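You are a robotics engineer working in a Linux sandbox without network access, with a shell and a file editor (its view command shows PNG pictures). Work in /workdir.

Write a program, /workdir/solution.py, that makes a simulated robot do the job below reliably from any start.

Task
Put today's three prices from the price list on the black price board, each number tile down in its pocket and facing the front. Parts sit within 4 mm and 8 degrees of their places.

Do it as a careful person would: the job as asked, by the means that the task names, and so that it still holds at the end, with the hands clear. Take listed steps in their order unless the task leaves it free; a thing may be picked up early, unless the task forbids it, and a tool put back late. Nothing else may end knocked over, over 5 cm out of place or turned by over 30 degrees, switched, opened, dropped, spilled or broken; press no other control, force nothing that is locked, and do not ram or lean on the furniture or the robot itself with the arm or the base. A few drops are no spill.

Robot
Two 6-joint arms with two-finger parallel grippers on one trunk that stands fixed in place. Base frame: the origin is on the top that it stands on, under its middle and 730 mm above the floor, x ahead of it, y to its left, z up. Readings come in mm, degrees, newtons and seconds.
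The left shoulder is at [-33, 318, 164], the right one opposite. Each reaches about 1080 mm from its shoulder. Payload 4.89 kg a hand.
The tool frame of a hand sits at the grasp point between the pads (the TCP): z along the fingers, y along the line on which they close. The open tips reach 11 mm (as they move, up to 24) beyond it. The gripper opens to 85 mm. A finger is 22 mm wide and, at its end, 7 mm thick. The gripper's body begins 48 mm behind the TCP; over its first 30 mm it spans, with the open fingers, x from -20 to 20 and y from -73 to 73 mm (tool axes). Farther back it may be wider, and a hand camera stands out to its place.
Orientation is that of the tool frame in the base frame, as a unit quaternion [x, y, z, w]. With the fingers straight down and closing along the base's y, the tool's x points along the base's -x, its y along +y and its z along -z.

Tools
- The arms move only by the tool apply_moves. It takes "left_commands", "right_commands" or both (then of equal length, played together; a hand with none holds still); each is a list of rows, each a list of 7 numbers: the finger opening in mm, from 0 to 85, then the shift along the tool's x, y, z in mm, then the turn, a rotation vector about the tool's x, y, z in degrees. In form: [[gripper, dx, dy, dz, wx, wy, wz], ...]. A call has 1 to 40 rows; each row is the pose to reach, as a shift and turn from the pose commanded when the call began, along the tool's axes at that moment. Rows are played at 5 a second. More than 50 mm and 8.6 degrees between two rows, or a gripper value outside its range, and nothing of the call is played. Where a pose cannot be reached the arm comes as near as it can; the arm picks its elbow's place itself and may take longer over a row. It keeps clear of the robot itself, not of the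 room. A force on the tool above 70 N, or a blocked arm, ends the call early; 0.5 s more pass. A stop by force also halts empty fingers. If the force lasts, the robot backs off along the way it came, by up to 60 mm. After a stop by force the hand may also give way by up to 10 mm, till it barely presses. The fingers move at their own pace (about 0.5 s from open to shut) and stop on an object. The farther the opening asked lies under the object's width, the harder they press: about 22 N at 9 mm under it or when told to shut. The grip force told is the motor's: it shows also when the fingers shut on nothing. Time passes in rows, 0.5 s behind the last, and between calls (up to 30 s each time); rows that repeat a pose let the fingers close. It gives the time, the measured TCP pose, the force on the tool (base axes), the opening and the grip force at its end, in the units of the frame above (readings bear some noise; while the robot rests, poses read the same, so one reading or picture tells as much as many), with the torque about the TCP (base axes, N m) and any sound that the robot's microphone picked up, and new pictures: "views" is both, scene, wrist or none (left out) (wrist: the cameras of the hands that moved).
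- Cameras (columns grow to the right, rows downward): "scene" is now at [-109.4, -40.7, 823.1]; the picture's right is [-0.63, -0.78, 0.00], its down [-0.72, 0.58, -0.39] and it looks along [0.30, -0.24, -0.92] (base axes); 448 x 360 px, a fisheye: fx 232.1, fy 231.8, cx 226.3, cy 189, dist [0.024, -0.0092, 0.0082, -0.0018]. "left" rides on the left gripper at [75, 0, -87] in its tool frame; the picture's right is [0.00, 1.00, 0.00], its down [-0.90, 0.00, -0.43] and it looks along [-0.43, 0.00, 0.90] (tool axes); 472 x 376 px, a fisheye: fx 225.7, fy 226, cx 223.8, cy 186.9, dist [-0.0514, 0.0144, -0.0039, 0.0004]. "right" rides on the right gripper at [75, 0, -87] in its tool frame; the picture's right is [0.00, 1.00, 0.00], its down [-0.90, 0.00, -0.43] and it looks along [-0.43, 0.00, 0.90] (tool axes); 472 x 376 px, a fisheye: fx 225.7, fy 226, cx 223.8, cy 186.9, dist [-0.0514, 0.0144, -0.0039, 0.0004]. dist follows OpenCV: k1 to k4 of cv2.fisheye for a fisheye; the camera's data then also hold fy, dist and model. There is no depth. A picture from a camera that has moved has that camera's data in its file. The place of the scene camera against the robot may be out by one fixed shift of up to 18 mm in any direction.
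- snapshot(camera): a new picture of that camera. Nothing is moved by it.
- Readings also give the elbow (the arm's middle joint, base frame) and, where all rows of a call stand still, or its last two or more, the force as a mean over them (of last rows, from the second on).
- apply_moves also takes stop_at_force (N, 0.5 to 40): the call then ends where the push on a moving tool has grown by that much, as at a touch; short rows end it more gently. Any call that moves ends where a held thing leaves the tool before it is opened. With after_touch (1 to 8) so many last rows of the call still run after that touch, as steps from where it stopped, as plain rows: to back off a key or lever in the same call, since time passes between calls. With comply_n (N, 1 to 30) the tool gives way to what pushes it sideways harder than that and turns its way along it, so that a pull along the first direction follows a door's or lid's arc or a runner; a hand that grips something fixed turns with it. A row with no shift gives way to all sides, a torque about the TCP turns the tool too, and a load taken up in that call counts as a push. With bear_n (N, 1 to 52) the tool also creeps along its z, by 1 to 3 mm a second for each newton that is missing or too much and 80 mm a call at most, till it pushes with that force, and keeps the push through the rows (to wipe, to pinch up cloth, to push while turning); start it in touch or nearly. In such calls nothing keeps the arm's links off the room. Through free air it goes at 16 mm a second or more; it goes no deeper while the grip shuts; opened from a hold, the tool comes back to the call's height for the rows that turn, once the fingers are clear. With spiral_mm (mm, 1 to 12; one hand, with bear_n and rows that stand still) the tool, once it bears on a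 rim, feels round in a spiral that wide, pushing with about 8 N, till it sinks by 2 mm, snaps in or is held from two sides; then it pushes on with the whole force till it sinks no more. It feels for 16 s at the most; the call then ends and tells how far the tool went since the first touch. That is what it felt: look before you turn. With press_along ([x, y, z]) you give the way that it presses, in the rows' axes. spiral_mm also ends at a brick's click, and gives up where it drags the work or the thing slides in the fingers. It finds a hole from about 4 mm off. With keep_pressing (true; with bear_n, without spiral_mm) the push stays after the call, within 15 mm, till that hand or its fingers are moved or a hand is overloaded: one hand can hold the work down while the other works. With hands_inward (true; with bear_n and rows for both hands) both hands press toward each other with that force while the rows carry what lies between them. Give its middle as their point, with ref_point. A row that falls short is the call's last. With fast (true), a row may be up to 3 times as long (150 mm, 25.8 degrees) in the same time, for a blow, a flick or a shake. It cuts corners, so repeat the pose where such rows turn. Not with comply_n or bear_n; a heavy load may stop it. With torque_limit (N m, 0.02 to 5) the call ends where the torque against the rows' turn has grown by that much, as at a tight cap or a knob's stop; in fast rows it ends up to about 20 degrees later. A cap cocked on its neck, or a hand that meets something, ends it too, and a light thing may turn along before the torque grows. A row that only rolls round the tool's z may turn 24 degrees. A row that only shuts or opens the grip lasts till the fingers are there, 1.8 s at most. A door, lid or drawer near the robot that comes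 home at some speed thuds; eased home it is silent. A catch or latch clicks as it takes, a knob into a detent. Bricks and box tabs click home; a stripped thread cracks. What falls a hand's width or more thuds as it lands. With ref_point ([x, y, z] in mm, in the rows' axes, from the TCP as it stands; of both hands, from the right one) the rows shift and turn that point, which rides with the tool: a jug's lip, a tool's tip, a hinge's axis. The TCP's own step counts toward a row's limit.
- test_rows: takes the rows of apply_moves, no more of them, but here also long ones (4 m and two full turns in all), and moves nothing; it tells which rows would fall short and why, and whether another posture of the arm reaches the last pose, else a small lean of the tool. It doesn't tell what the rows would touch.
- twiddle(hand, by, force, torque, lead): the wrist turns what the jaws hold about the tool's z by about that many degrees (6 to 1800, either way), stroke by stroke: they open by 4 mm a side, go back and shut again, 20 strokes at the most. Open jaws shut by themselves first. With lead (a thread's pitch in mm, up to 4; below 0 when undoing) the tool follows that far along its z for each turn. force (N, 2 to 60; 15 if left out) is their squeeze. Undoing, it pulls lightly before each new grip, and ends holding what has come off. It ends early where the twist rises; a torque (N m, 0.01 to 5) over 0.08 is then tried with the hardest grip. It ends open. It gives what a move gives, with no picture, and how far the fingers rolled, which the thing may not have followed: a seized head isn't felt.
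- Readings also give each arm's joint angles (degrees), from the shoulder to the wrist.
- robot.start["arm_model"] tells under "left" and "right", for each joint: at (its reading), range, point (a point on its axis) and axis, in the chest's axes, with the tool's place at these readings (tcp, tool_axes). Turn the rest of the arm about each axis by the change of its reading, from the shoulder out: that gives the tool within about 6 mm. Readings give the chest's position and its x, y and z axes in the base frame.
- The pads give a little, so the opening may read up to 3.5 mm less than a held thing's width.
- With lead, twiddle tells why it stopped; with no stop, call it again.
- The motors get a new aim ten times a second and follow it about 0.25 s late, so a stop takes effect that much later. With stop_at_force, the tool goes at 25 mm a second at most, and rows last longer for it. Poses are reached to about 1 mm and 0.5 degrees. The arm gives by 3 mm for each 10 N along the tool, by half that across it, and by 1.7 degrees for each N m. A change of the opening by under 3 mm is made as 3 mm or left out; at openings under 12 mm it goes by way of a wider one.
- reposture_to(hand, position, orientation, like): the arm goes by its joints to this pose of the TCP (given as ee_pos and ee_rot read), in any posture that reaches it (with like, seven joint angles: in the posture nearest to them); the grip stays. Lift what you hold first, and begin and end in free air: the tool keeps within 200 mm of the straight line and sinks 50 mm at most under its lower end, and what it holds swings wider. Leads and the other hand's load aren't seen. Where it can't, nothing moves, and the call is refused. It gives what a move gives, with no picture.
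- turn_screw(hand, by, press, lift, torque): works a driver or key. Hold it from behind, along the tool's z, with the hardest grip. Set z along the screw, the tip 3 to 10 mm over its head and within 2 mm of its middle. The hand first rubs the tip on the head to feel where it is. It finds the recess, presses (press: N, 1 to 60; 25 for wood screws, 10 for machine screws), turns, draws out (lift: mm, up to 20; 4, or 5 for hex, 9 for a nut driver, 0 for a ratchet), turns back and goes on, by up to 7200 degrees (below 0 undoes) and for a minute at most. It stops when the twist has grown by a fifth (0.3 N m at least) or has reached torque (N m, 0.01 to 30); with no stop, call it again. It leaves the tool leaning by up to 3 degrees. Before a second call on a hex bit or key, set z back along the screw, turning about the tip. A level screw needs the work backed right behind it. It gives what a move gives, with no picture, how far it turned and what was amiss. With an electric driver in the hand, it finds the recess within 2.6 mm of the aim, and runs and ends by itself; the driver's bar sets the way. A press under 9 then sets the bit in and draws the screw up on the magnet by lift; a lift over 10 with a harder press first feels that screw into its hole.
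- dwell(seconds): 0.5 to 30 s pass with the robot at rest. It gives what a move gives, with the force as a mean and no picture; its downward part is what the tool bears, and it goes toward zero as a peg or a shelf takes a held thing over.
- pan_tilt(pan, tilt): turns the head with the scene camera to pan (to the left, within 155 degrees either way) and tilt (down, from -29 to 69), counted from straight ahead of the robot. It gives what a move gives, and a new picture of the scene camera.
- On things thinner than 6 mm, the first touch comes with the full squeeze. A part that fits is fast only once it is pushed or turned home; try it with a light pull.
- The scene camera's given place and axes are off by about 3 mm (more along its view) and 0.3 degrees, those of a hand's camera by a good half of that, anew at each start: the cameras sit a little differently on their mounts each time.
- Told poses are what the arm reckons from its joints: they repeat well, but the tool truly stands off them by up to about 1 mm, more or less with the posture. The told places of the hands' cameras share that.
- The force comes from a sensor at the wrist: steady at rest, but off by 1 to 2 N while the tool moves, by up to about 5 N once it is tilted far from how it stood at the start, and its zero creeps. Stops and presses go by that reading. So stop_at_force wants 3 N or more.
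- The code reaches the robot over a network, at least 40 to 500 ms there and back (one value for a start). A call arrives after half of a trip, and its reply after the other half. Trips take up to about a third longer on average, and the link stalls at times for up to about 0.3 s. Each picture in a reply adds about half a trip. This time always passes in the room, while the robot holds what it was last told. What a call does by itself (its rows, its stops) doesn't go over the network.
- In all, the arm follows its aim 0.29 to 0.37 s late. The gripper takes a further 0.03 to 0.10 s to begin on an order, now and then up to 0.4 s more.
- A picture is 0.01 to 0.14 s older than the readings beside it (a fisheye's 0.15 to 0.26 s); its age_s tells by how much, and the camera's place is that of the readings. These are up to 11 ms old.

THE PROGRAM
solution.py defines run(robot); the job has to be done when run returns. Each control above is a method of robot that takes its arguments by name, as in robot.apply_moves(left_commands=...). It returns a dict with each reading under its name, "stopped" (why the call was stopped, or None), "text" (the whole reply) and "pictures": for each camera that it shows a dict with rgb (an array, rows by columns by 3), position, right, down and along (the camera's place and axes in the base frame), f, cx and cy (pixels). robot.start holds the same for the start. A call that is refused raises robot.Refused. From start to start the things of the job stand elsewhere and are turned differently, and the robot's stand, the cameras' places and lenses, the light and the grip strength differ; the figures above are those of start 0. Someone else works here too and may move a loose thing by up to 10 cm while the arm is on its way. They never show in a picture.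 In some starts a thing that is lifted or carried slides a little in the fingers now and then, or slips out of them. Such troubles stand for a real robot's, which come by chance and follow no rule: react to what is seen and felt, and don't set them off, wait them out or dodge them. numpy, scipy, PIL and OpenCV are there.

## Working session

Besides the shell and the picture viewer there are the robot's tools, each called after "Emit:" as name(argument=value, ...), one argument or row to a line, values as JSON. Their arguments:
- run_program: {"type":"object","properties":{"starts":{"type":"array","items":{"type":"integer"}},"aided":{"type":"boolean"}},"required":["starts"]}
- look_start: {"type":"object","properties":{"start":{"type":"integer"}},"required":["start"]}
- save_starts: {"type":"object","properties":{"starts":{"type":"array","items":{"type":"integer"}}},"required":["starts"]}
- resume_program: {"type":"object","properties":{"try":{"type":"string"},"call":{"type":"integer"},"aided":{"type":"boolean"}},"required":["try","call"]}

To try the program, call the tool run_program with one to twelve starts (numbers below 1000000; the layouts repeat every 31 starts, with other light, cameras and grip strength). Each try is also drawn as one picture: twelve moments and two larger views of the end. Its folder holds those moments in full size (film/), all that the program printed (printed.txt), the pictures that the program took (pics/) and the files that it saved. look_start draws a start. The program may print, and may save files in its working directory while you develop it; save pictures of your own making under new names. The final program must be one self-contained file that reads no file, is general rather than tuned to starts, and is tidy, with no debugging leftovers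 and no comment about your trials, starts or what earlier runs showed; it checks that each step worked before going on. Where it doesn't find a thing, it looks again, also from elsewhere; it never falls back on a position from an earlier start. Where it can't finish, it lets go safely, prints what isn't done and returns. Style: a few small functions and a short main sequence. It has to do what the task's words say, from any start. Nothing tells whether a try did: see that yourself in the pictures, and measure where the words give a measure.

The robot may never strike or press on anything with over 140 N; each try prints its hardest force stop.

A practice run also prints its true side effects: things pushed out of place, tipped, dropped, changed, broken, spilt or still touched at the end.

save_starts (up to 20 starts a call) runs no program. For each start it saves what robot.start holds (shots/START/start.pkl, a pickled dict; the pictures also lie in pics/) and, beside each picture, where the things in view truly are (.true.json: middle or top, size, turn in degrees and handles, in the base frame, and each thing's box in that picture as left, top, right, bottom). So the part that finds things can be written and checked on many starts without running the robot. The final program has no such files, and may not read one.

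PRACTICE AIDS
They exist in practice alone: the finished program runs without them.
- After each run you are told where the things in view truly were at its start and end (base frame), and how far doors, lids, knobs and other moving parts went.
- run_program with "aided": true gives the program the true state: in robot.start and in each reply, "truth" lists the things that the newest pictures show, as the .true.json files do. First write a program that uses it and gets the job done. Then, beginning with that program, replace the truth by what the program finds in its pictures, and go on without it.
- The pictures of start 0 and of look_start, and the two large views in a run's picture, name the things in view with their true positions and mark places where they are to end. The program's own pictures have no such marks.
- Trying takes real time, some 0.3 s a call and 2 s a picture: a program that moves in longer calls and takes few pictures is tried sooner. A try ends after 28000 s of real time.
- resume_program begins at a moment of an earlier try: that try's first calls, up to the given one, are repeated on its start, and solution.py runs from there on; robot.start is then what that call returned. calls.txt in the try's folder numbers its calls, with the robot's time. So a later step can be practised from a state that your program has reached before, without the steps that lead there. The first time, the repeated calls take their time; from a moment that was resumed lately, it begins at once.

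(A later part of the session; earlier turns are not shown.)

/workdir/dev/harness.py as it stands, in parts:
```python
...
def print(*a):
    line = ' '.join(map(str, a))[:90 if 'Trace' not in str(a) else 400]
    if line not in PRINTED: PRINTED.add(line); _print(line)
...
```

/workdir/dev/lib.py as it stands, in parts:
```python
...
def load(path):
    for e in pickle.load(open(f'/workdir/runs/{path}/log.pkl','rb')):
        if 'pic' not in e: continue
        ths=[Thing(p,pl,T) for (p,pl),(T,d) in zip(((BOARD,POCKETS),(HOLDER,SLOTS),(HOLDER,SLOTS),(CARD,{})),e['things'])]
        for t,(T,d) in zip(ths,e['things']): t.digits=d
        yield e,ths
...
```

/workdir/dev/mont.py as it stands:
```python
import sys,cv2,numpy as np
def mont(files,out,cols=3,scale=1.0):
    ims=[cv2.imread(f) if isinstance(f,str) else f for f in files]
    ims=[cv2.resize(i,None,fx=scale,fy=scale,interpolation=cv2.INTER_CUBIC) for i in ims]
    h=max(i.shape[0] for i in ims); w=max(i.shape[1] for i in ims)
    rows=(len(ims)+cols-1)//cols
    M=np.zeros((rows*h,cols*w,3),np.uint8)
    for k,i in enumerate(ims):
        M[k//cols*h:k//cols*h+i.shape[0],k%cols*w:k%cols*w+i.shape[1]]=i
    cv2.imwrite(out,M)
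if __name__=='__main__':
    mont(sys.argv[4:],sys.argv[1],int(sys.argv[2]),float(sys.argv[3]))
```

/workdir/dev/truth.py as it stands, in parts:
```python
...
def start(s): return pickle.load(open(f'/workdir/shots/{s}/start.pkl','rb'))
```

```bash
cd /workdir && cat src/plan.py src/loose.py
```

```text
# ---------------------------------------------------------------- planning how to move a tile

MOST_SLANT = 50
FINGERTIPS = 4
LEANS = [(0, 0)] + [(heading, lean) for lean in (15, 30) for heading in range(0, 360, 45)]
BETWEEN_ARMS = np.array([350., 0., 0.])
PAD = grid(np.arange(-10.5, 11), [0.], np.arange(-36.5, 0))
STANDING = [pose(25 * UP)]
ON_EDGE = [pose(16 * UP, x=turn) for turn in (90, -90)]
LYING = [pose(2.5 * UP, y=turn) for turn in (90, -90)]
STANCES = [STANDING, ON_EDGE, LYING]


class Grasp:
    """A hold on a tile: the tool's pose in the tile's frame, with the pads on two opposite sides."""

    def __init__(self, T, width):
        self.T, self.width, self.opening = T, width, width + 13
        self.open, self.shut = hand_shape(self.opening), hand_shape(width)
        self.load = np.r_[self.shut, apply(inv(T), TILE_POINTS)]
        self.area = (abs(apply(T, PAD + reach_of_tips(width) * UP)) < TILE / 2).all(1).sum()

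    def room(self, arm, boxes, tile):
        """The least room that the hand has at a tile, and as it comes or leaves."""
        T = tile @ self.T
        return min(arm.room(boxes, [T], self.shut), arm.room(boxes, coming(T), self.open))


def grasps(arm, boxes, tiles, axes):
    """Holds that suit the tile at each of the poses, one for each way to point the hand, the best first."""
    found, floor = [], apply(tiles[0], TILE_POINTS)[:, 2].min() + .4
    boxes = [part for part in boxes if distance([part], np.array(tiles)[:, :3, 3]).min() < 330]
    for axis, lean, roll in product(axes, range(0, 360, 15), (0, 180)):
        turn = (pose(z=-90), pose(), pose(x=90))[axis] @ pose(y=lean, z=roll)
        steepest = max(slant(tile @ turn) for tile in tiles)
        if steepest > MOST_SLANT:
            continue
        options = []
        for tips in grid(*[[0] if k in (0, axis) else TILE[k] * np.array([0, -.27, .27]) for k in range(3)]):
            T = tiles[0] @ pose(tips) @ backed(turn, reach_of_tips(TILE[axis]) - 3 * (axis > 0))
            T = raised(T, max(floor - apply(T, hand_shape(TILE[axis]))[:, 2].min(), 0))
            grasp = Grasp(inv(tiles[0]) @ T, TILE[axis])
            gap = min(grasp.room(arm, boxes, tile) for tile in tiles) if grasp.area > 10 else 0
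            if gap > .2:
                twist = sum(norm(arm.polar(tile @ grasp.T)[3:]) for tile in tiles)
                cost = steepest / 15 + twist / 300 + norm(tips) / 10 - min(gap, 4) - np.log(grasp.area)
                options.append((cost, grasp))
        found += sorted(options, key=lambda pair: pair[0])[:1]
    return [grasp for _, grasp in sorted(found, key=lambda pair: pair[0])]


def way_out(arm, boxes, tile, grasp):
    """The stops by which the hand comes to the tile and lifts it clear, or None if it cannot."""
    T = tile @ grasp.T
    there = arm.route(boxes, grasp.open, arm.tool(), backed(T, HOVER), after=[T])
    for lift in ([raised(T, HOVER)], [raised(T, 17), backed(raised(T, 17), HOVER - 17)]) if there else ():
        if arm.room(boxes, arm.path([raised(T, 17), *lift], 10), grasp.load) > .2 and arm.reaches([*there, T, *lift]):
            return [*there, T], lift
    return None


def can_put(arm, boxes, before, grasp, target):
    """Whether the hand, after these stops, can take its tile to the target and leave it there."""
    T = target @ grasp.T
    return grasp.room(arm, boxes, target) > .2 and bool(
        arm.route(boxes, grasp.load, before[-1], raised(T, HOVER), before, [T, backed(T, HOVER)]))


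def free_spots(cell, near):
    """Bare spots on the table that are handy for the working arm, those with space and near a point first."""
    bare, open_round = (cell.scene.shows(SPOTS[:, None] + grid(*[(-way, 0, way)] * 2, [0]), GREEN).mean(1)
                        for way in (60, 130))
    reach, space = norm(SPOTS - cell.arm.base, axis=1), distance(cell.boxes(), SPOTS)
    usable = (bare > .9) & (space > 70) & (320 < reach) & (reach < 700) & (norm(SPOTS, axis=1) > 220)
    cost, chosen = norm(SPOTS - near, axis=1) - 2 * np.minimum(space, 140) - 250 * open_round, []
    for spot in SPOTS[usable][np.argsort(cost[usable])]:
        if len(chosen) < 5 and all(norm(spot - other) > 80 for other in chosen):
            chosen.append(spot)
    return chosen


def upright(tile):
    return tile[2, 2] > .999


def can_stand_up(arm, boxes, tile):
    """Whether the hand could take a tile at this pose in such a way as to stand it upright."""
    return any(can_put(arm, boxes, [arm.aloft(tile @ grasp.T)], grasp, tile)
               for grasp in grasps(arm, boxes, [tile, pose((300, 0, 900))], (0, 1)))


def table_targets(cell, stances, near, grasp):
    """Poses on the table near a point, in one of the stances, where the held tile could be left and taken on from."""
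    arm, boxes = cell.arm, cell.boxes()
    targets = [pose(spot, z=turn) @ stance for stance in stances if slant(stance @ grasp.T) < MOST_SLANT
               for spot, turn in product(free_spots(cell, near), range(0, 360, 45))]
    targets.sort(key=lambda T: norm(arm.polar(T @ grasp.T)[3:]) + norm(T[:3, 3] - near) / 4)
    return (T for T in targets if grasp.room(arm, boxes, T) > .2 and (upright(T) or can_stand_up(arm, boxes, T)))


def plan_move(cell, thing, key, pocket=None, aside=None):
    """A grasp, the stops that lift the tile, and a target: the pocket, or one that aside gives for the grasp."""
    tile, boxes = thing.place(key), cell.boxes(thing) + thing.boxes(key)
    for arm in cell.arms_for(tile[:3, 3]):
        for grasp in grasps(arm, boxes, [tile], range(3)) if aside else grasps(arm, boxes, [tile, pocket], [0]):
            stops = None
            for target in islice(aside(grasp), 10) if aside else [pocket]:
                stops = stops or way_out(arm, boxes, tile, grasp)
                if not stops:
                    break
                if can_put(arm, boxes, [*stops[0], *stops[1]], grasp, target):
                    return grasp, [inv(tile) @ T for T in stops[1]], target
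    return None


def touching(point, turn):
    """The tool pose, so turned, whose lowest fingertip rests on the point."""
    tips = apply(turn, hand_shape(FINGERTIPS))
    return pose(point - tips[tips[:, 2] < tips[:, 2].min() + 1].mean(0)) @ turn


def plan_drag(cell, tile):
    """A tool pose with the fingertips on a loose tile, and a shift that takes the tile toward free space, or None."""
    boxes, middle, shape = cell.boxes(tile), tile.T[:3, 3], hand_shape(FINGERTIPS)
    outline = apply(raised(tile.T, 3), TILE_POINTS)
    shifts = sorted((40 * pose(z=turn)[:3, 0] for turn in range(0, 360, 30)),
                    key=lambda shift: -distance(boxes, np.r_[outline + shift / 2, outline + shift]).clip(0, 25).sum())
    aims = [(middle + ahead * shift, pose(shift)) for ahead in (0, .35) for shift in shifts[:4]]
    aims = [(np.r_[at[:2], top], shift) for at, shift in aims if (top := ground(tile.boxes(), at + 50 * UP)) > 1]
    for arm in cell.arms_for(middle):
        for heading, lean in LEANS:
            turns = [pose(z=heading, y=lean) @ pose(z=roll) @ DOWN for roll in range(0, 360, 30)]
            turns.sort(key=lambda turn: norm(arm.polar(pose(middle) @ turn)[3:]))
            options = ((touching(top, turn), shift) for (top, shift), turn in product(aims, turns))
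            clear = ((T, shift) for T, shift in options if arm.room(boxes, coming(T) + coming(shift @ T), shape) > 1)
            for T, shift in islice(clear, 2):
                if arm.route(boxes, shape, arm.tool(), backed(T, HOVER), after=[T, shift @ T]):
                    return T, shift
    return None


# ---------------------------------------------------------------- finding a loose tile

RING_VIEWS = [(230, azimuth, 55) for azimuth in (0, 120, 240)] + [(230, 0, 85)] + [
    (250, azimuth, 55) for azimuth in (60, 180, 300)]
FLIPS = [pose(), pose(x=180), pose(y=180), pose(z=180)]


class Evidence:
    """Where a view shows white that no known thing explains (1), and where no white, not even in shade (-1)."""

    def __init__(self, view, boxes):
        depth, paint = (values.reshape(view.rgb.shape[:2]) for values in cast(boxes, view.eye, view.rays()))
        explained = cv2.dilate(np.isin(paint, (WHITE, PRINT)).astype(np.uint8), np.ones((7, 7)))
        white = view.paints[..., WHITE]
        _, patches, sizes, _ = cv2.connectedComponentsWithStats((white > .5) * (1 - explained))
        explained[(sizes[patches, cv2.CC_STAT_AREA] > 3500) & (patches > 0)] = 1
        self.view, self.depth = view, cv2.dilate(depth, np.ones((3, 3)))
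        light, black = view.rgb[..., 1], view.paints[..., BLACK]
        self.dark = black * (light < 1.25 * np.median([*light[paint == BLACK], .4]))
        self.votes = np.minimum(2 * white + 1.2 * black - .2 * self.dark - 1, 1 - explained)

    def at(self, points, lit=1):
        """The votes on a tile's being at the points; none where they are hidden. Only a lit side cannot look dark."""
        u, v, seen = self.view.project(points)
        pixels = np.rint(v).astype(int), np.rint(u).astype(int)
        seen &= norm(points - self.view.eye, axis=-1) < self.depth[pixels] + 3
        return (self.votes[pixels] - lit * self.dark[pixels]) * seen


@cache
def tile_skin():
    """Points on a tile's six sides, and their outward normals, each as long as its share of the area."""
    points, normals = [], []
    for axis, sign in product(range(3), (-1, 1)):
        ticks = [(np.arange(count) + .5) / count - .5 for count in (2, 8, 12)]
        ticks[axis] = [sign / 2]
        side = grid(*ticks) * TILE
        points.append(side)
        normals.append(np.tile(sign * np.eye(3)[axis] * TILE.prod() / TILE[axis] / len(side), (len(side), 1)))
    return np.concatenate(points), np.concatenate(normals)


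def coverage(evidence, options):
    """For each pose of a tile, the area in mm² of unexplained white that it covers, less that of other paints."""
    points, normals = tile_skin()
    points, normals, total = apply(options, points), normals @ options[:, :3, :3].swapaxes(1, 2), 0
    lit = np.clip(normals[..., 2] / norm(normals, axis=-1), .2, 1)
    for item in evidence:
        rays = item.view.eye - points
        total += (item.at(points, lit) * np.maximum((normals * rays).sum(-1), 0) / norm(rays, axis=-1)).sum(-1)
    return total / len(evidence)


def ground(boxes, point):
    """The height of what lies below a point."""
    return point[2] - cast(boxes, point, -UP[None])[0][0]


def at_rest(T, boxes):
    """The pose set level if it nearly is or has nothing to lean on, and then down on what lies just below."""
    axis, points = np.argmax(abs(T[2, :3])), apply(T, TILE_POINTS)
    if abs(T[2, axis]) < np.cos(np.radians(13)) and distance(boxes, points).min() < 10 and points[:, 2].min() > -3:
        return T
    T = T.copy()
    T[:3, :3] = Rotation.align_vectors(UP, T[:3, axis] * np.sign(T[2, axis]))[0].as_matrix() @ T[:3, :3]
    below = ground(boxes, T[:3, 3] + 10 * UP)
    drop = T[2, 3] - TILE[axis] / 2 - below
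    return raised(T, -drop) if abs(drop) < (6 if below > 1 else 12) else T


def white_spots(evidence, near):
    """The three points round about a point on whose unexplained white the views agree best."""
    side = np.arange(-160, 161, 4.)
    cells = grid(near[0] + side, near[1] + side, np.arange(2, 150, 4.))
    votes = np.maximum(np.mean([item.at(cells) for item in evidence], 0) - .2, 0)
    votes = gaussian_filter(votes.reshape(len(side), len(side), -1) ** 2, 2.5).ravel()
    for _ in range(3):
        middle = cells[np.argmax(votes)]
        votes[norm(cells - middle, axis=1) < 40] = 0
        yield middle


def fit_tile(evidence, boxes, middle):
    """The pose of a tile near the point that best explains the views, and the area that it explains."""
    def score(options):
        return coverage(evidence, options) - 999 * (distance(boxes, options[:, :3, 3]) < 1)
    turns = [pose(z=z, y=y, x=x) for z, y, x in product(range(0, 180, 18), range(-90, 90, 30), (0, 90))]
    shifts = poses(grid((-4, 0, 4), (-9, 0, 9), range(-20, 21, 10), [0], [0], [0]))
    firsts = np.array([options[np.argmax(score(options))] for options in (pose(middle) @ T @ shifts for T in turns)])
    fits = np.array([climb(score, T, np.repeat((4, 14), 3), 14) for T in firsts[np.argsort(-score(firsts))[:8]]])
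    T = at_rest(fits[np.argmax(score(fits))], boxes)
    turn = pose(-T[:3, 3]) @ T
    T = climb(lambda options: score(options @ turn), pose(T[:3, 3]), np.array([2, 2, 0, 0, 0, 3]), 10) @ turn
    return T, score(T[None])[0]


def best_tile(cell, views, near):
    """The likeliest tile in the views. The board's lettering, the list's rim and the robot's feet are no tiles."""
    feet = [box(base, (120, 120, 400), WHITE) for base in (0 * UP, *(arm.base for arm in cell.arms))]
    boxes = cell.boxes() + feet + Thing([LETTERING], {}, cell.board.T).boxes()
    rim = [(T, half + 10 * (half > 9), WHITE) for T, half, _ in cell.card.boxes()]
    evidence = [Evidence(view, boxes + rim) for view in views]
    fits = [fit_tile(evidence, boxes, middle) for middle in white_spots(evidence, near)]
    return max(fits, key=lambda pair: pair[1])


def seated(cell, T):
    """The pose of the holder's slot in which a tile at about this pose stands, if any; else the same pose."""
    seats = [holder.place(key) @ flip for holder, key, flip in product(cell.holders, SLOTS, FLIPS)]
    return next((seat for seat in seats if apart(seat, T) < 10), T)


def turned_right(cell, T, views, left_at, digit):
    """Which way round the tile is, and its digit: as it was left, as the views show, or else face down and unread."""
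    options = [T @ flip for flip in FLIPS]
    as_left = [option for option in options if apart(option, left_at) < 20]
    if as_left and digit is not None:
        return as_left[0], digit
    backs = [way * T[:3, 0] for way in (1, -1) if abs(T[2, 0]) < .8]
    squarely = (islice(cell.views(pose(z=np.degrees(np.arctan2(y, x))), apply(T, TILE_POINTS), FRONT_VIEWS), 2)
                for x, y, _ in backs)
    for view in chain(*squarely, views):
        for option in options:
            if (digit := read_tile(view, option)) is not None:
                return option, digit
    return max(as_left or options, key=lambda option: option[2, 0] + option[2, 2] / 10), None


def new_white(cell):
    """The place where a new look from above shows something white on what was bare table."""
    cell.review()
    spots = grid(np.arange(-150, 750, 5.), np.arange(-800, 500, 5.), [3.])
    gain = cell.scene.shows(spots, WHITE) * cell.first_scene.shows(spots, GREEN)
    gain = uniform_filter((gain * (cell.scene.expects(cell.boxes(), spots)[1] == GREEN)).reshape(180, -1), 5)
    return spots[np.argmax(gain)] if gain.max() > .6 else None


def spot_tile(cell, near):
    """The pose of a tile round about a point and the views that show it, or None. It follows up what it glimpses."""
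    for _ in range(3):
        near = np.r_[near[:2], ground(cell.boxes(), near * (1, 1, 0) + 200 * UP) + 15]
        views = list(islice(cell.views(pose(), near + grid(*[(-35, 35)] * 2, [0]), RING_VIEWS), 5))
        T, area = best_tile(cell, views, near) if len(views) > 1 else (pose(near), 0)
        if norm((T[:3, 3] - near)[:2]) < 50:
            return (seated(cell, T), views) if area > 100 and T[2, 3] > 0 else None
        near = T[:3, 3]
    return None


def find_tile(cell, left_at, digit=None, astray=False):
    """Adds a tile to the things. It is sought where it was last, then all over the table; if astray, in reverse."""
    for all_over in (astray, not astray):
        near = new_white(cell) if all_over else left_at[:3, 3]
        if near is not None and (found := spot_tile(cell, near)):
            tile = Thing([], {0: pose()}, found[0], {0: None})
            cell.things.append(tile)
            tile.T, tile.digits[0] = turned_right(cell, *found, left_at, digit)
            return
    raise Unfinished('a tile that got away was not found again')
```

```bash
cd /workdir && cat src/view.py src/read.py; cat dev/harness.py dev/drop.py dev/k.sh; cat dev/mock.py
```

```text
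# ---------------------------------------------------------------- seeing

class Camera:
    """A fisheye camera at the place where it took a picture."""

    def __init__(self, picture, on_hand=True):
        self.camera, self.on_hand = picture, on_hand
        self.eye = np.array(picture['position'], float)
        self.axes = np.array([picture[key] for key in ('right', 'down', 'along')], float)

    def project(self, points):
        """Columns and rows of the points, and whether they are in the picture, clear of the hand."""
        c = self.camera
        x, y, z = np.moveaxis((points - self.eye) @ self.axes.T, -1, 0)
        radius = np.hypot(x, y) + 1e-9
        angle = np.arctan2(radius, z)
        scale = angle * np.polyval([*c['dist'][::-1], 1], angle ** 2) / radius
        u, v = c['f'] * x * scale + c['cx'], c['fy'] * y * scale + c['cy']
        rows, columns = c['rgb'].shape[:2]
        seen = (angle < 1.02) & (u > 0) & (u < columns - 1) & (v > 0) & (v < rows - 1)
        if self.on_hand:
            seen &= v - c['cy'] < np.clip(.7 * abs(u - c['cx']) - 25, 12, 50)
        return u * seen, v * seen, seen

    def rays(self):
        """The direction in which each pixel looks, row by row."""
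        c = self.camera
        v, u = grid(*map(np.arange, c['rgb'].shape[:2])).T
        x, y = (u - c['cx']) / c['f'], (v - c['cy']) / c['fy']
        angle = bent = np.hypot(x, y) + 1e-9
        for _ in range(5):
            angle = bent / np.polyval([*c['dist'][::-1], 1], angle ** 2)
        return np.c_[x * np.sin(angle) / bent, y * np.sin(angle) / bent, np.cos(angle)] @ self.axes

    def expects(self, boxes, points):
        """What should be seen in the direction of each point: its place and its paint."""
        rays = (points - self.eye) / norm(points - self.eye, axis=1, keepdims=True)
        depth, paint = cast(boxes, self.eye, rays)
        return self.eye + rays * depth[:, None], paint


class View(Camera):
    """A picture, balanced on the green of the table, whose pixels are sorted into paints."""

    def __init__(self, picture, on_hand=True):
        super().__init__(picture, on_hand)
        self.rgb = picture['rgb'].astype(np.float32) + 1
        smooth = cv2.GaussianBlur(self.rgb, (0, 0), 2).reshape(-1, 3)
        smooth = smooth[(smooth[:, 1] > smooth[:, 1].max() / 4) & (smooth[:, 2] > .6 * smooth[:, 1])]
        greenness = smooth[:, 1] / smooth[:, ::2].max(1)
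        self.rgb /= np.median(smooth[greenness >= np.percentile(greenness, 90)], 0)
        r, light, b = np.log(cv2.GaussianBlur(self.rgb, (0, 0), .6)).transpose(2, 0, 1)
        r, b = r - light, b - light
        paint = np.select([(b < -.4) & (r < .3), (r > .1) & (r < .6) & (b < np.clip(.4 * r - .11, -.05, -.01)),
                           r > .4, b - r > .4, (r + .7 * b < .08) & (light > -.9),
                           light - 7 * np.clip(b - .12, -.05, .06) < -.45],
                          [YELLOW, WOOD, WHITE, BLACK, GREEN, BLACK], WHITE)
        paints = np.eye(PRINT + 1, dtype=np.float32)[paint]
        ink = (b > .16) & (r > 0) & (cv2.dilate(light, np.ones((5, 5))) > np.maximum(light + .3, .1))
        paints[..., PRINT] = cv2.dilate(ink.astype(np.uint8), np.ones((9, 9)))
        self.paints = cv2.GaussianBlur(paints, (0, 0), .8)

    def shows(self, points, paint, unseen=0.):
        """How much the picture shows that paint at each point."""
        u, v, seen = self.project(points)
        return np.where(seen, self.paints[np.rint(v).astype(int), np.rint(u).astype(int), paint], unseen)

    def face(self, T, lefts, heights):
        """The colours on the y-z plane of a pose, as seen squarely from its front."""
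        points = apply(T, grid([0.], heights, lefts)[:, [0, 2, 1]]).reshape(len(heights), -1, 3)
        u, v, _ = self.project(points)
        return cv2.remap(self.rgb, u.astype(np.float32), v.astype(np.float32), cv2.INTER_LINEAR)


def climb(score, T, spread, rounds):
    """Improves a pose by ever smaller random nudges, each along a few of its axes."""
    random = np.random.default_rng(0)
    for k in range(rounds):
        nudges = random.normal(size=(50, 6)) * (random.random((50, 6)) < .6) * spread * .8 ** k
        options = T @ poses(np.r_[np.zeros((1, 6)), nudges])
        T = options[np.argmax(score(options))]
    return T


def likeness(view, thing, others, count):
    """A function that tells, from 0 to 1, how well poses of the thing agree with the view."""
    random = np.random.default_rng(0)
    boxes = thing.boxes()
    aims = np.concatenate([apply(T, random.uniform(-1, 1, (count // len(boxes), 3)) * (half + 2 + half.max() / 6))
                           for T, half, _ in boxes])
    points, paint = view.expects(boxes + others, aims)
    keep = view.project(points)[2] & (distance(others, points) > .1) & (distance(boxes, points) < 70)
    points, paint = apply(inv(thing.T), points[keep]), paint[keep]
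    members = paint[:, None] == np.arange(PRINT + 1)
    counts = members.sum(0)
    weights = np.sqrt(counts) / max(np.sqrt(counts).sum(), 1)

    def score(options):
        agreement = view.shows(apply(options, points), paint, .3) @ members / np.maximum(counts, 1)
        return np.exp(np.log(.05 + .95 * agreement) @ weights) * (len(points) > count / 10)
    return score


def fit(view, thing, others, freedom=(1, 1, 0, 0, 0, .6)):
    """Moves the thing's model onto what the view shows; gives the likeness."""
    for size in (9, 4, 2):
        score = likeness(view, thing, others, 4000)
        thing.T = climb(score, thing.T, size * np.array(freedom), 11)
    return score(thing.T[None])[0]


def seeming_rise(view, thing, others):
    """How far above the table the view makes the thing seem to stand. Its blurred outline adds 1.5 mm."""
    twin = Thing(thing.parts, thing.places, thing.T, thing.digits)
    fit(view, twin, others, freedom=(1, 1, .7, 0, 0, .6))
    return twin.T[2, 3] - 1.5


def stray_wood(view, thing, others):
    """The share of wood that the view shows on the bare table round the thing, or lacks on it."""
    points = apply(thing.T, grid(*[np.arange(-130, 131, 5)] * 2, [9]))
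    paint = view.expects(thing.boxes() + others, points)[1]
    wood = points[(paint == WOOD) & view.project(points)[2]]
    return (view.shows(points[paint == GREEN], WOOD).sum() + view.shows(wood, GREEN).sum()) / max(len(wood), 1)


def search(view, thing, others, spots, most_turn):
    """Tries the thing on all free spots, turned either way from how it stands; gives the best likeness."""
    score = likeness(view, thing, [], 250)
    spots = spots[distance(others, spots) > 30]
    turns = vector(thing.T)[5] + np.arange(-most_turn, most_turn + 1, 10)
    turned = [poses(np.c_[spots, np.tile((0, 0, turn), (len(spots), 1))]) for turn in turns]
    firsts = np.array([options[np.argmax(score(options))] for options in turned])
    found = []
    for thing.T in firsts[np.argsort(-score(firsts))[:4]]:
        found.append((fit(view, thing, others) * (distance(others, thing.T[None, :3, 3])[0] > 30), thing.T))
    best, thing.T = max(found, key=lambda pair: pair[0])
    return best


def wall_behind(view):
    """A box for the wall, which stands where the green of the table ends, with a margin."""
    ahead = np.arange(1000, 250, -5.)
    green = view.shows(grid(ahead, np.arange(-600, 600, 10), [0]), GREEN).reshape(len(ahead), -1).mean(1)
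    return box((ahead[np.argmax(green > green.max() / 3)] + 30, 0, 500), (100, 3000, 1000), WHITE)


# ---------------------------------------------------------------- reading digits

FONT = """
..+##+.. ...+#+.. .+####+. .+####+. ...+##+. .######. .+####+. +######+ .+####+. .+####+.
.######. ..+###.. .######. .######. ..+####. +######. .######. +######+ .######. .######.
+##++##+ ..####.. +##++##+ +##++##. ..+####. +##+++.. +##++##+ .+++###+ +##++##+ +##++##+
+##++##+ ..+###.. +##..##+ .++.+##+ ..#####. +##..... +##..++. ....###. +##++##+ +##++##+
+##..##+ ...+##.. +##..##+ ....+##. ..#++##. +#####+. +##..... ....##+. +##++##+ +##..##+
+##..##+ ...+##.. ....+##+ ...+###. .+#++##. +######. +##+++.. ...+##+. .######. +##++##+
+##..##+ ...+##.. ....###. ...+###. .##.+##. .##++##+ +######. ...###.. .######. +######+
+##..##+ ...+##.. ...+##+. ....###. .##.+##. .+..+##+ +######+ ..+##+.. +##++##+ .######+
+##..##+ ...+##.. ...##+.. ....+##+ +##.+##. .....##+ +##++##+ ..###... +##++##+ ..+++##+
+##..##+ ...+##.. ..###... +++..##+ +##+###+ +#+..##+ +##..##+ ..###... +##..##+ .....##+
+##++##+ ...+##.. .+##+... +##..##+ +######+ +##.+##+ +##++##+ .+##+... +##..##+ .++..##+
+##++##+ ...+##.. .###+... +##++##. .+++###+ +##++##+ +##++##+ .+##+... +##++##+ +##++##+
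.######. ...+##.. +######. .######. ....+##. +######. .######. .###+... .######. .######.
..+##+.. ...+#+.. +######. .+####+. ....+#+. .+####+. .+####+. .+##.... .+####+. .+####+.
"""
FONT_INK = np.array([['.+#'.find(c) for c in line + ' '] for line in FONT.strip().split('\n')])
GLYPHS = [cv2.GaussianBlur(np.pad(np.kron(glyph[:, :8], np.ones((2, 2))), 3), (0, 0), 1).astype(np.float32)
          for glyph in np.hsplit(FONT_INK, 10)]


def digit_in(ink, least):
    """The digit, 28 pixels high, that clearly fits best somewhere in a picture of ink, or None."""
    scores = [cv2.matchTemplate(ink, glyph, cv2.TM_CCOEFF_NORMED).max() for glyph in GLYPHS]
    second, best = np.sort(scores)[-2:]
    return int(np.argmax(scores)) if best > max(least, second + .025) else None


def read_tile(view, T, play=4.5):
    """The digit of a tile that the view shows within so many mm of that pose, and not too slantwise, or None."""
    front = T @ pose((-TILE[0] / 2, 0, 6.5))
    along, across, _ = (front[:3, 3] - view.eye) @ front[:3, :3] / norm(front[:3, 3] - view.eye)
    if along < .31 or abs(across) > .75:
        return None
    face = view.face(front, np.arange(10.5 + play, -11 - play, -1), np.arange(16.5 + play, -17 - play, -1))
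    return digit_in(1 - face[..., 1] / face[..., 0], .87)


def read_list(view, card):
    """The digits of the list, keyed like the pockets: by the line from below and the place from the right."""
    red = view.face(card.T @ PRICE_COLUMN, np.arange(95, -95, -1.), np.arange(100, -100, -1.))[..., 0]
    ink = 1 - red / cv2.morphologyEx(red, cv2.MORPH_CLOSE, np.ones((15, 15)))
    blots = cv2.connectedComponentsWithStats((ink > .5).astype(np.uint8))[2][1:, :4].tolist()
    lines = {}
    for x, y, w, h in sorted((blot for blot in blots if max(blot[2], 24) < blot[3] < 50), reverse=True):
        line = lines.setdefault(next((top for top in lines if abs(top - y) < 20), y), [])
        if not line or line[-1][0] - x - w < .28 * h:
            cut = cv2.getRectSubPix(ink, (round(1.15 * h), round(1.35 * h)), (x + w / 2 - .5, y + h / 2 - .5))
            line.append((x, digit_in(cv2.resize(cut, (25, 38)), .7)))
    return {(row, k): digit for row, top in enumerate(sorted(lines, reverse=True))
            for k, (_, digit) in enumerate(lines[top])}


# ======== development harness
import pickle, time, traceback
LOG = []; CELL = []; T0 = time.time()
def fmt(x):
    if isinstance(x, np.ndarray) and x.shape == (4, 4): return str(vector(x).round(1).tolist())
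    if isinstance(x, (np.ndarray, np.floating, float)): return str(np.round(x, 2).tolist())
    return str(x)
def now(): return max(a.reply['t'] for a in CELL[0].arms) if CELL else 0
def note(*a): open('notes.txt', 'a').write(f'{now():.0f}/{time.process_time():.0f} ' + ' '.join(map(fmt, a)) + '\n')
def xyz(T): return np.r_[T[:2, 3], np.degrees(np.arctan2(T[1, 0], T[0, 0]))].round(1)
def kind(t): return 'board' if t.parts is BOARD else 'holder' if t.parts is HOLDER else 'card' if t.parts is CARD else 'tile'
def keep(tag, view, **more):
    LOG.append(dict(tag=tag, t=now(), pic=view.camera, things=[(t.T.copy(), dict(t.digits)) for t in CELL[0].things], **more))
def wrap(owner, name):
    def deco(f):
        old = owner[name] if isinstance(owner, dict) else getattr(owner, name)
        new = lambda *a, **k: f(old, *a, **k)
        owner.__setitem__(name, new) if isinstance(owner, dict) else setattr(owner, name, new)
    return deco
G = globals(); COUNT = {'test': 0}
@wrap(Cell, '__init__')
def _(old, c, r): old(c, r); CELL.append(c)
@wrap(G, 'fit')
def _(old, v, t, o, **k):
    if k: return old(v, t, o, **k)
    b = t.T
    if v.on_hand: keep(kind(t), v)
    s = old(v, t, o)
    if v.on_hand: note('fit', len(LOG) - 1, kind(t), s, xyz(t.T), 'd', xyz(t.T) - xyz(b))
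    return s
@wrap(Cell, 'survey')
def _(old, c): old(c); note('survey', [xyz(t.T).tolist() for t in c.things])
@wrap(Cell, 'calibrate')
def _(old, c, a): old(c, a); note('calib', c.arm.name, c.arm.camera_error, xyz(c.board.T))
@wrap(Cell, 'review')
def _(old, c): old(c); keep('scene', c.scene); note('REVIEW', [xyz(t.T).tolist() for t in c.things])
@wrap(Cell, 'read_tiles')
def _(old, c, t, ks): r = old(c, t, ks); note('read', kind(t), r, ''.join(str(t.digits.get(k, '-'))[0] for k in t.places)); return r
@wrap(Cell, 'read_prices')
def _(old, c): r = old(c); note('prices', ''.join(str(r[k]) for k in POCKETS)[::-1]); return r
@wrap(Arm, 'reaches')
def _(old, a, s): COUNT['test'] += 1; return old(a, s)
@wrap(Arm, 'play')
def _(old, a, p, **k):
    r = old(a, p, **k)
    if 'bear_n' in k: note('  bear', k.get('spiral_mm'), (a.tool() - p[-1])[:3, 3], a.reading('opening'), str(a.reply['stopped'])[:40])
    elif k: note('  feel', (a.tool() - p[-1])[:3, 3], a.reading('opening'), str(a.reply['stopped'])[:20])
    elif not r or apart(a.tool(), p[-1]) > 4: note('  SHORT', a.name, p[-1], a.tool(), a.reading('opening'), a.reply['stopped'])
    return r
@wrap(G, 'plan_move')
def _(old, c, t, k, pocket=None, aside=None):
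    n = COUNT['test']; r = old(c, t, k, pocket, aside)
    note('plan', t.digits[k], kind(t), 'pocket' if pocket is not None else f'STANCE{[s is aside.args[1] for s in STANCES].index(True)}', c.arm and c.arm.name, 'tests', COUNT['test'] - n,
         *(('w', r[0].opening - 13, 'slant', round(slant(t.place(k) @ r[0].T)), 'area', r[0].area, 'lift', len(r[1]), 'to', r[2][:3, 3].round()) if r else ('NONE',)))
    return r
@wrap(G, 'best_tile')
def _(old, c, views, near):
    r = old(c, views, near); note('FIT_TILE', len(LOG), len(views), near.round(), r[0][:3, 3].round(), abs(r[0][2, :3]), round(r[1]))
    for v in views: keep('ring', v, near=near, T=r[0])
    return r
@wrap(G, 'turned_right')
def _(old, c, T, *v): r = old(c, T, *v); note('  turned', r[0][2, :3], r[1]); return r
@wrap(G, 'advance')
def _(old, c, p, d):
    try: return old(c, p, d)
    except Mishap as m: note('MISHAP', *[T[:3, 3].round() for T in m.args]); raise
@wrap(G, 'attempt')
def _(old, c, step, *a):
    def noted(c, *a):
        try: step(c, *a)
        except Unfinished as e: note('SETBACK', e); raise
    old(c, noted, *a)
PRINTED = set(); _print = print
def print(*a):
    line = ' '.join(map(str, a))[:90 if 'Trace' not in str(a) else 400]
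    if line not in PRINTED: PRINTED.add(line); _print(line)
@wrap(G, 'drag')
def _(old, c, t): T = t.T; r = old(c, t); note('DRAG', T[:3, 3].round(), r); return r
@wrap(G, 'new_white')
def _(old, c): r = old(c); note('NEW_WHITE', r); return r
@wrap(G, 'read_tile')
def _(old, v, T, play=4.5):
    r = old(v, T, play)
    if play < 3:
        face = v.face(T @ pose((-2.5, 0, 6.5)), np.arange(19, -20, -1.), np.arange(25, -26, -1.))
        ms = [cv2.matchTemplate(1 - face[..., 1] / face[..., 0], g, cv2.TM_CCOEFF_NORMED) for g in GLYPHS]
        d = int(np.argmax([m.max() for m in ms])); row, col = np.unravel_index(ms[d].argmax(), ms[d].shape)
        note('  fit 0 offs', r, d, 8.5 - col, 8.5 - row, float(ms[d].max()))
    return r
@wrap(G, 'run')
def _(old, robot):
    try: old(robot); note('END', COUNT); print('end', round(now()), round(time.time() - T0))
    except Exception: note(traceback.format_exc()); print(traceback.format_exc()[-300:])
    finally: pickle.dump(LOG, open('log.pkl', 'wb'))

RNG = np.random.default_rng(); DROP = dict(p=.25, n=0, most=2)
TRUTH = []
@wrap(Arm, 'play')
def _(old, a, p, **k):
    if a.holding and not k and len(p) > 3 and norm((p[-1] - p[0])[:2, 3]) > 20 and DROP['n'] < DROP['most'] and RNG.random() < DROP['p']:
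        i = RNG.integers(2, len(p) - 1); DROP['n'] += 1
        rows = a.rows(p[:i + 1]); key = next(iter(rows))
        for r in rows[key][-1:]: r[0] = a.reading('opening') + 12
        a.reply = a.robot.apply_moves(**rows)
        note('DROP', a.name, p[i - 1][:3, 3].round())
        a.opening = max(a.opening, NARROW); a.holding = False
        raise Mishap(a.tool())
    return old(a, p, **k)
@wrap(Arm, 'view')
def _(old, a):
    r = a.robot.snapshot(camera=a.name); picture = r['pictures'][a.name]
    t = r.get('truth', []); TRUTH[:] = [t['things'] if isinstance(t, dict) else t] + TRUTH[:4]
    return View({**picture, 'position': picture['position'] + a.tool()[:3, :3] @ a.camera_error})
@wrap(G, 'best_tile')
def _(old, ev, boxes, near):
    r = old(ev, boxes, near)
    known = np.array([t.place(k)[:3, 3] for t in CELL[0].things for k in t.digits])
    odd = {(t['name'][7:-5], *t['centre'], t['yaw'], t['tilt']) for ts in TRUTH for t in ts if t['name'].endswith('tile') and norm(known - t['centre'], axis=1).min() > 5}
    note('  TRUE', odd); LOG[-1]['odd'] = odd
    return r
#!/bin/sh
# compact events
/workdir/dev/m.sh $1 200 | grep -v "survey\|calib\|prices\|read holder True\|read board True [-0-9]*$\|END\|SHORT.*None$\|STANCE[01] .* NONE" | sed 's/FIT_TILE/FIT/; s/\(-\?[0-9]\.[0-9]\)[0-9]/\1/g; s/, / /g; s/ lift [12] to//; s/ area [0-9]*//; s/plan //' | awk '/TRUE|turned/{$1=""; printf " %s", $0; next}{printf "\n%s", $0}' | cut -c1-${2:-170}; echo
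exec(open('/workdir/dev/lib.py').read())
class Fake:
    class Refused(Exception): pass
    def __init__(s): s.start=pickle.load(open('/workdir/shots/0/start.pkl','rb')); s.n=0
    def test_rows(s,**k): s.n+=1; return {'text':'ok'}
def mock(run,t,name='right'):
    L=[x for x in load(run)]
    e,ths=min(L,key=lambda x:abs(x[0]['t']-t))
    c=Cell(Fake()); c.things=ths; c.board,*c.holders,c.card=ths
    sc=min([x[0] for x in L if x[0]['tag']=='scene'],key=lambda x:abs(x['t']-t))
    c.scene=View(sc['pic'],False); c.walls=[wall_behind(c.scene)]
    c.arm=c.arms[name=='right']; c.use=lambda a: setattr(c,'arm',a)
    for a in c.arms: put(a,a.cartesian(400,0,300))
    return c
def put(a,T):
    a.reply=dict(a.reply); a.reply[a.name+'_ee_pos']=T[:3,3]; a.reply[a.name+'_ee_rot']=Rotation.from_matrix(T[:3,:3]).as_quat()
def add(c,v,d):
    t=Thing([],{0:pose()},poses([v])[0],{0:d}); c.things.append(t); return t
```

```bash
cd /workdir && ls runs | tail -15; cat dev/m.sh dev/lib.py; dev/k.sh 024_start272 200 | head -60
```

```text
023_start238
023_start239
023_start240
024_start250
024_start252
024_start258
024_start259
024_start267
024_start272
024_start273
024_start274
024_start275
024_start276
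024_start277
024_start278
#!/bin/sh
# events only
grep -v "^ *File\|~~\|\^^\|  feel\|  bear\| fit [0-9]\|REVIEW\|MISHAP\|plan . holder pocket [a-z]* tests [0-9]* w" /workdir/runs/$1/notes.txt | sed 's/\.0\([],]\)/\1/g; s/\/[0-9]* / /; s/ tests / t/' | cut -c1-${2:-130}
from copy import copy
import sys,pickle,time,glob,os
sys.path.insert(0,'/workdir/dev')
for f in ('geo','things','view','read','arm','cell','loose','plan'): exec(compile(open(f'/workdir/src/{f}.py').read(),f,'exec'))
from H import H
from mont import mont
PAL=np.array([[0,140,0],[30,90,170],[255,255,255],[0,0,0],[0,230,230],[128,128,128]],np.uint8)
def raw(view,P):
    c=view.camera; import cam
    return cam.project(c,P)
def draw(view,boxes,scale=2,col=(255,0,255),im=None):
    if im is None: im=cv2.resize(view.camera['rgb'][...,::-1].copy(),None,fx=scale,fy=scale,interpolation=cv2.INTER_CUBIC)
    for T,h,p in boxes:
        for ax in range(3):
            for s1 in (-1,1):
                for s2 in (-1,1):
                    P=np.zeros((9,3)); P[:,ax]=np.linspace(-1,1,9); P[:,(ax+1)%3]=s1; P[:,(ax+2)%3]=s2
                    P=apply(T,P*h)
                    q,_=view.expects(boxes,P); vis=norm(q-view.eye,axis=1)>norm(P-view.eye,axis=1)-1.5
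                    uv=(raw(view,P)+.5)*scale-.5
                    for k in range(8):
                        if vis[k] and vis[k+1]: cv2.line(im,tuple(int(x) for x in (uv[k]*16)),tuple(int(x) for x in (uv[k+1]*16)),col,1,cv2.LINE_AA,4)
    return im
def xyz(T): return np.r_[T[:2,3],np.degrees(np.arctan2(T[1,0],T[0,0]))].round(1)
def load(path):
    for e in pickle.load(open(f'/workdir/runs/{path}/log.pkl','rb')):
        if 'pic' not in e: continue
        ths=[Thing(p,pl,T) for (p,pl),(T,d) in zip(((BOARD,POCKETS),(HOLDER,SLOTS),(HOLDER,SLOTS),(CARD,{})),e['things'])]
        for t,(T,d) in zip(ths,e['things']): t.digits=d
        yield e,ths
def rest(ths,t): return [b for o in ths if o is not t for b in o.boxes()]
def hand(e): return View(e['pic'],np.array(e['pic']['position'])[2]<750)

def paintim(v): return PAL[np.argmax(v.paints[...,:5],-1)]

169 7 holder pocket right t46 NONE
169 7 holder STANCE0 right t3 w 5.0 slant 0 [510 -600 25]
227 FIT 21 5 [510 -600 15] [524 -587 2] [1 0 0] 1414  TRUE {('six' 443 -584 32 -50 9) ('eight' 406 -616 32 -50 9) ('five' 385 -516 32 -50 9) ('six' 343 -551 32 -50 9) ('nine' 304 -585 32 -50 0) ('seve
227 7 tile STANCE2 right t4 w 50.0 slant 0 [360 -720 2]
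276 FIT 26 5 [360 -720 15] [360 -720 2] [1 0 0] 1433  TRUE {('six' 443 -584 32 -50 9) ('eight' 406 -616 32 -50 9) ('seven' 361 -720 3 -45 90) ('five' 385 -516 32 -50 9) ('six' 343 -551 32 -50 9) ('nin
276 7 tile STANCE0 right t3 w 32.0 slant 45 [255 -720 25]
300 DROP right [276 -740 95]
312 NEW_WHITE [195 -675 3]
342 FIT 32 5 [195 -675 15] [191 -675 2] [1 0 0] 1433  TRUE {('seven' 192 -676 3 -143 90) ('six' 443 -584 32 -50 9) ('eight' 406 -616 32 -50 9) ('five' 385 -516 32 -50 9) ('six' 343 -551 32 -50 9) ('ni
342 None tile STANCE0 right t3 w 32.0 slant 45 [540 -645 25]
389 FIT 37 4 [540 -645 15] [540 -646 25] [0 0 1] 608  TRUE {('seven' 192 -676 3 -143 90) ('six' 443 -584 32 -50 9) ('eight' 406 -616 32 -50 9) ('five' 385 -516 32 -50 9) ('six' 343 -551 32 -50 9) ('ni
401 7 tile STANCE1 right t10 w 5.0 slant 45 [495 -720 16]
423 DROP right [506 -714 106]
435 NEW_WHITE [430 -675 3]
467 FIT 42 5 [430 -675 15] [439 -683 2] [1 0 0] 1430  TRUE {('six' 443 -584 32 -50 9) ('eight' 406 -616 32 -50 9) ('seven' 441 -683 3 99 90) ('five' 385 -516 32 -50 9) ('six' 343 -551 32 -50 9) ('nine
467 None tile STANCE0 right t3 w 32.0 slant 45 [540 -690 25]
522 FIT 47 4 [540 -690 15] [539 -690 25] [0 0 1] 535  TRUE {('six' 443 -584 32 -50 9) ('eight' 406 -616 32 -50 9) ('seven' 441 -683 3 99 90) ('five' 385 -516 32 -50 9) ('six' 343 -551 32 -50 9) ('nine
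543 7 tile STANCE1 right t12 w 5.0 slant 45 [240 -720 16]
596 FIT 51 5 [240 -720 15] [240 -720 16] [0 1 0] 609  TRUE {('six' 343 -551 32 -50 9) ('eight' 406 -616 32 -50 9) ('nine' 304 -585 32 -50 0) ('seven' 240 -720 16 45 90)}  turned [0 1 0] 7
596 7 tile STANCE0 right t3 w 5.0 slant 45 [525 -720 25]
657 FIT 56 5 [525 -720 15] [525 -721 25] [0 0 1] 631  TRUE {('six' 443 -584 32 -50 9) ('eight' 406 -616 32 -50 9) ('five' 385 -516 32 -50 9) ('six' 343 -551 32 -50 9) ('seven' 526 -720 25 -90 0) ('nin
657 7 tile pocket right t31 w 5.0 slant 30 [186 -358 33]
714 8 holder pocket right t35 NONE
714 8 holder STANCE0 right t3 w 5.0 slant 0 [555 -645 25]
767 FIT 62 4 [555 -645 15] [555 -645 25] [0 0 1] 583  TRUE {('eight' 556 -644 25 -45 0) ('eight' 406 -616 32 -50 9)}  turned [-0 0 1] 8
767 8 tile pocket right t17 w 5.0 slant 30 [187 -318 33]
841 9 holder pocket right t42 NONE
841 9 holder STANCE0 right t3 w 5.0 slant 0 [210 -720 25]
897 FIT 67 5 [210 -720 15] [209 -722 25] [0 0 1] 630  TRUE {('nine' 211 -722 25 -90 0)}  turned [0 -0 1] 9
897 9 tile pocket right t13 w 5.0 slant 15 [237 -318 69]
1114 None holder STANCE0 right t3 w 5.0 slant 0 [330 225 25]
1180 FIT 77 5 [330 225 15] [330 226 25] [0 0 1] 510  TRUE {('four' 330 226 25 -135 0)}  turned [0 0 1] 4
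1202 4 tile pocket left t3 w 5.0 slant 0 [287 -319 105]
1257 NEW_WHITE None
1283 FIT 84 5 [280 83 33] [280 83 32] [0 0 1] 462  TRUE {('zero' 280 82 32 -62 0)}  turned [0 0 1] 0
1293 0 tile pocket left t3 w 5.0 slant 0 [286 -399 105]
1340 SETBACK the left arm finds no free way
1376 read board True 5780091N54-
1403 FIT 89 5 [286 -399 107] [254 -508 2] [1 0 0] 1435  TRUE {('zero' 256 -508 3 -47 90)}
1427   SHORT right [397.6 -432.5 132.8 -127.3 127.3 0] [251.9 -667.1 133.3 42.8 174.7 -0.5] 18.0 stopped in row 3 (right hand): the arm was blocked (upper arm on something outside); the comm
1428   SHORT right [271.2 -430.8 163.5 21.2 161 -28.6] [258.5 -654.2 134.7 42.2 174.6 -2.5] 18.0 stopped in row 3 (right hand): the arm was blocked (upper arm on something outside); the comm
1428 FIT 94 4 [254 -508 15] [255 -508 2] [1 0 0] 1430  TRUE {('zero' 256 -508 3 -47 90)}  turned [1 0 -0] None
1428 None tile STANCE1 right t10 w 50.0 slant 45 [525 -720 16]
1440   SHORT right [297.9 -552.5 90 -53.3 -126.1 -22.1] [258.8 -653.1 134.2 42.7 174.9 -2.3] 63.6 stopped in row 2 (right hand): the arm was blocked (upper arm on something outside); the com
1492 FIT 98 5 [525 -720 15] [525 -722 16] [0 1 0] 630  TRUE {('zero' 526 -722 16 70 90)}  turned [-0 -1 -0] 0
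1504 0 tile STANCE0 right t3 w 5.0 slant 45 [555 -630 25]
1551 FIT 103 4 [555 -630 15] [555 -630 25] [0 0 1] 643  TRUE {('zero' 526 -722 16 70 90) ('zero' 556 -630 25 -90 0)}  turned [0 -0 1] 0
1551 0 tile pocket right t3 w 5.0 slant 0 [286 -399 105]
```

```bash
cd /workdir && awk '{split($1,a,"/"); if (a[1]>=1200 && a[1]<=1345) print}' runs/024_start272/notes.txt | grep -v TRUE | cut -c1-260; head -3 runs/024_start272/calls.txt; ls runs/024_start272; grep -n "t=13[0-4][0-9]\| 13[0-4][0-9]\.[0-9]" runs/024_start272/calls.txt | cut -c1-200 | head -40
```

```text
1202/126   turned [0.0, 0.0, 1.0] 4
1202/127 plan 4 tile pocket left tests 3 w 5.0 slant 0 area 550 lift 1 to [287.0, -319.0, 105.0]
1216/127   feel [0.3, -0.18, 0.41] 29.9 None
1231/127   feel [0.47, -0.27, 2.71] 4.8 stopped in row 17 (l
1233/127   bear None [0.1, 0.1, -0.1] 4.8 None
1238/128 plan 0 holder pocket left tests 3 w 5.0 slant 0 area 550 lift 1 to [286.0, -399.0, 105.0]
1244/129 fit 82 holder 0.95 [252.6, 17.1, 27.7] d [0.0, 0.8, -0.1]
1249/129   feel [-0.25, 0.53, 0.31] 29.9 None
1253/129 MISHAP [280.0, 83.0, 117.0]
1257/137 REVIEW [[186.1, -398.0, -0.3], [252.6, 17.1, 27.7], [370.3, -582.0, 40.4], [496.9, -207.5, -4.4]]
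1257/137 NEW_WHITE None
1283/145 FIT_TILE 84 5 [280.0, 83.0, 33.0] [280.0, 83.0, 32.0] [0.0, 0.0, 1.0] 462
1293/145   turned [0.0, 0.0, 1.0] 0
1293/145 plan 0 tile pocket left tests 3 w 5.0 slant 0 area 550 lift 1 to [286.0, -399.0, 105.0]
1302/146   feel [-0.45, -0.17, 0.11] 29.9 None
1313/146   SHORT left [286.1, -398.5, 159.0, 127.6, 127.0, -0.0] [286.5, -401.1, 167.4, 127.3, 126.3, -0.2] 4.8 None
1314/146   SHORT left [286.1, -398.5, 159.0, 127.6, 127.0, -0.0] [285.6, -397.5, 154.2, -127.7, -126.7, -0.2] 4.8 None
1317/146   feel [0.76, 0.53, 26.61] 4.8 stopped in row 4 (le
1324/146   bear 4 [0.2, -7.8, -31.2] 4.8 stopped in row 5 (left hand): it sank an
1328/146   SHORT left [287.0, -416.1, 191.6, -123.1, -122.7, -9.1] [286.7, -408.0, 149.4, -123.4, -122.9, -8.6] 18.0 None
1336/148   SHORT left [286.7, -412.1, 179.1, -123.4, -122.9, -8.6] [285.9, -407.6, 158.4, -123.7, -123.1, -8.4] 18.0 None
1338/148   SHORT left [285.8, -411.6, 188.1, -123.7, -123.1, -8.4] [285.1, -406.2, 167.9, -123.9, -123.4, -8.2] 18.0 None
1340/148   SHORT left [284.9, -410.0, 197.7, -123.9, -123.4, -8.2] [284.3, -405.1, 177.1, -124.0, -123.7, -7.5] 18.0 None
1340/148 SETBACK the left arm finds no free way
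1 0.1 s test_rows
2 3.8 s apply_moves
3 4.0 s test_rows
calls.txt
film
film.png
log.pkl
notes.txt
pics
printed.txt
solution.py
939:939 1301.9 s apply_moves
940:940 1303.8 s apply_moves
941:941 1306.4 s apply_moves
942:942 1306.6 s test_rows
943:943 1310.7 s apply_moves
944:944 1312.6 s apply_moves
945:945 1314.0 s apply_moves
946:946 1315.5 s apply_moves
947:947 1317.1 s apply_moves
948:948 1324.1 s apply_moves
949:949 1326.0 s apply_moves
950:950 1327.5 s apply_moves
951:951 1328.7 s test_rows
952:952 1328.9 s test_rows
953:953 1329.2 s test_rows
954:954 1329.4 s test_rows
955:955 1329.7 s test_rows
956:956 1329.9 s test_rows
957:957 1330.1 s test_rows
958:958 1330.3 s test_rows
959:959 1330.6 s test_rows
960:960 1330.8 s test_rows
961:961 1331.1 s test_rows
962:962 1331.3 s test_rows
963:963 1331.6 s test_rows
964:964 1331.8 s test_rows
965:965 1332.0 s test_rows
966:966 1332.3 s test_rows
967:967 1332.6 s test_rows
968:968 1332.8 s test_rows
969:969 1333.0 s test_rows
970:970 1333.2 s test_rows
971:971 1333.5 s test_rows
972:972 1333.8 s test_rows
973:973 1334.0 s test_rows
974:974 1334.2 s test_rows
975:975 1334.5 s test_rows
976:976 1334.7 s test_rows
977:977 1336.0 s apply_moves
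978:978 1336.2 s test_rows
```

```bash
cd /workdir && awk '$2>=1400 && $2<=1430' runs/024_start272/calls.txt | tr '\n' ';'; python - <<'E'
import pickle,numpy as np
s=pickle.load(open('shots/0/start.pkl','rb'))
m=s['arm_model']['right']
for k,v in m.items(): print(k,np.round(v,1).tolist() if not isinstance(v,str) else v)
E
```

```text
1049 1400.2 s test_rows;1050 1402.9 s apply_moves;1051 1403.1 s snapshot;1052 1409.7 s test_rows;1053 1409.9 s test_rows;1054 1410.1 s test_rows;1055 1410.3 s test_rows;1056 1410.5 s test_rows;1057 1410.8 s test_rows;1058 1411.0 s test_rows;1059 1411.2 s test_rows;1060 1411.5 s test_rows;1061 1414.4 s apply_moves;1062 1414.6 s snapshot;1063 1414.9 s test_rows;1064 1419.0 s apply_moves;1065 1419.2 s snapshot;1066 1419.5 s test_rows;1067 1422.0 s apply_moves;1068 1422.2 s snapshot;1069 1422.5 s test_rows;1070 1425.4 s apply_moves;1071 1425.6 s snapshot;1072 1425.9 s test_rows;1073 1427.0 s apply_moves;1074 1427.3 s test_rows;1075 1428.5 s apply_moves;at [-92.8, -15.8, 0.0, 95.7, 80.0, 90.0, -92.8]
range [[-170.0, 170.0], [-95.0, 112.0], [0.0, 0.0], [2.0, 164.0], [-66.0, 273.0], [-170.0, 170.0], [-175.0, 175.0]]
point [[60.0, -420.0, 0.0], [197.8, -426.7, 0.0], [197.8, -426.7, 0.0], [72.6, -304.7, 409.0], [53.8, -690.1, 478.0], [180.6, -696.3, 478.0], [175.7, -796.5, 378.3]]
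axis [[0.0, 0.0, 1.0], [1.0, -0.0, 0.0], [0.0, 0.0, 0.0], [1.0, -0.0, 0.0], [-1.0, 0.0, 0.0], [0.0, 1.0, -0.0], [-0.0, -0.0, -1.0]]Traceback (most recent call last):
  File "<stdin>", line 4, in <module>
    return _wrapfunc(a, 'round', decimals=decimals, out=out)
    return _wrapit(obj, method, *args, **kwds)
    result = getattr(arr, method)(*args, **kwds)
numpy._core._exceptions._UFuncOutputCastingError: Cannot cast ufunc 'multiply' output from dtype('float64') to dtype('bool') with casting rule 'same_kind'
```

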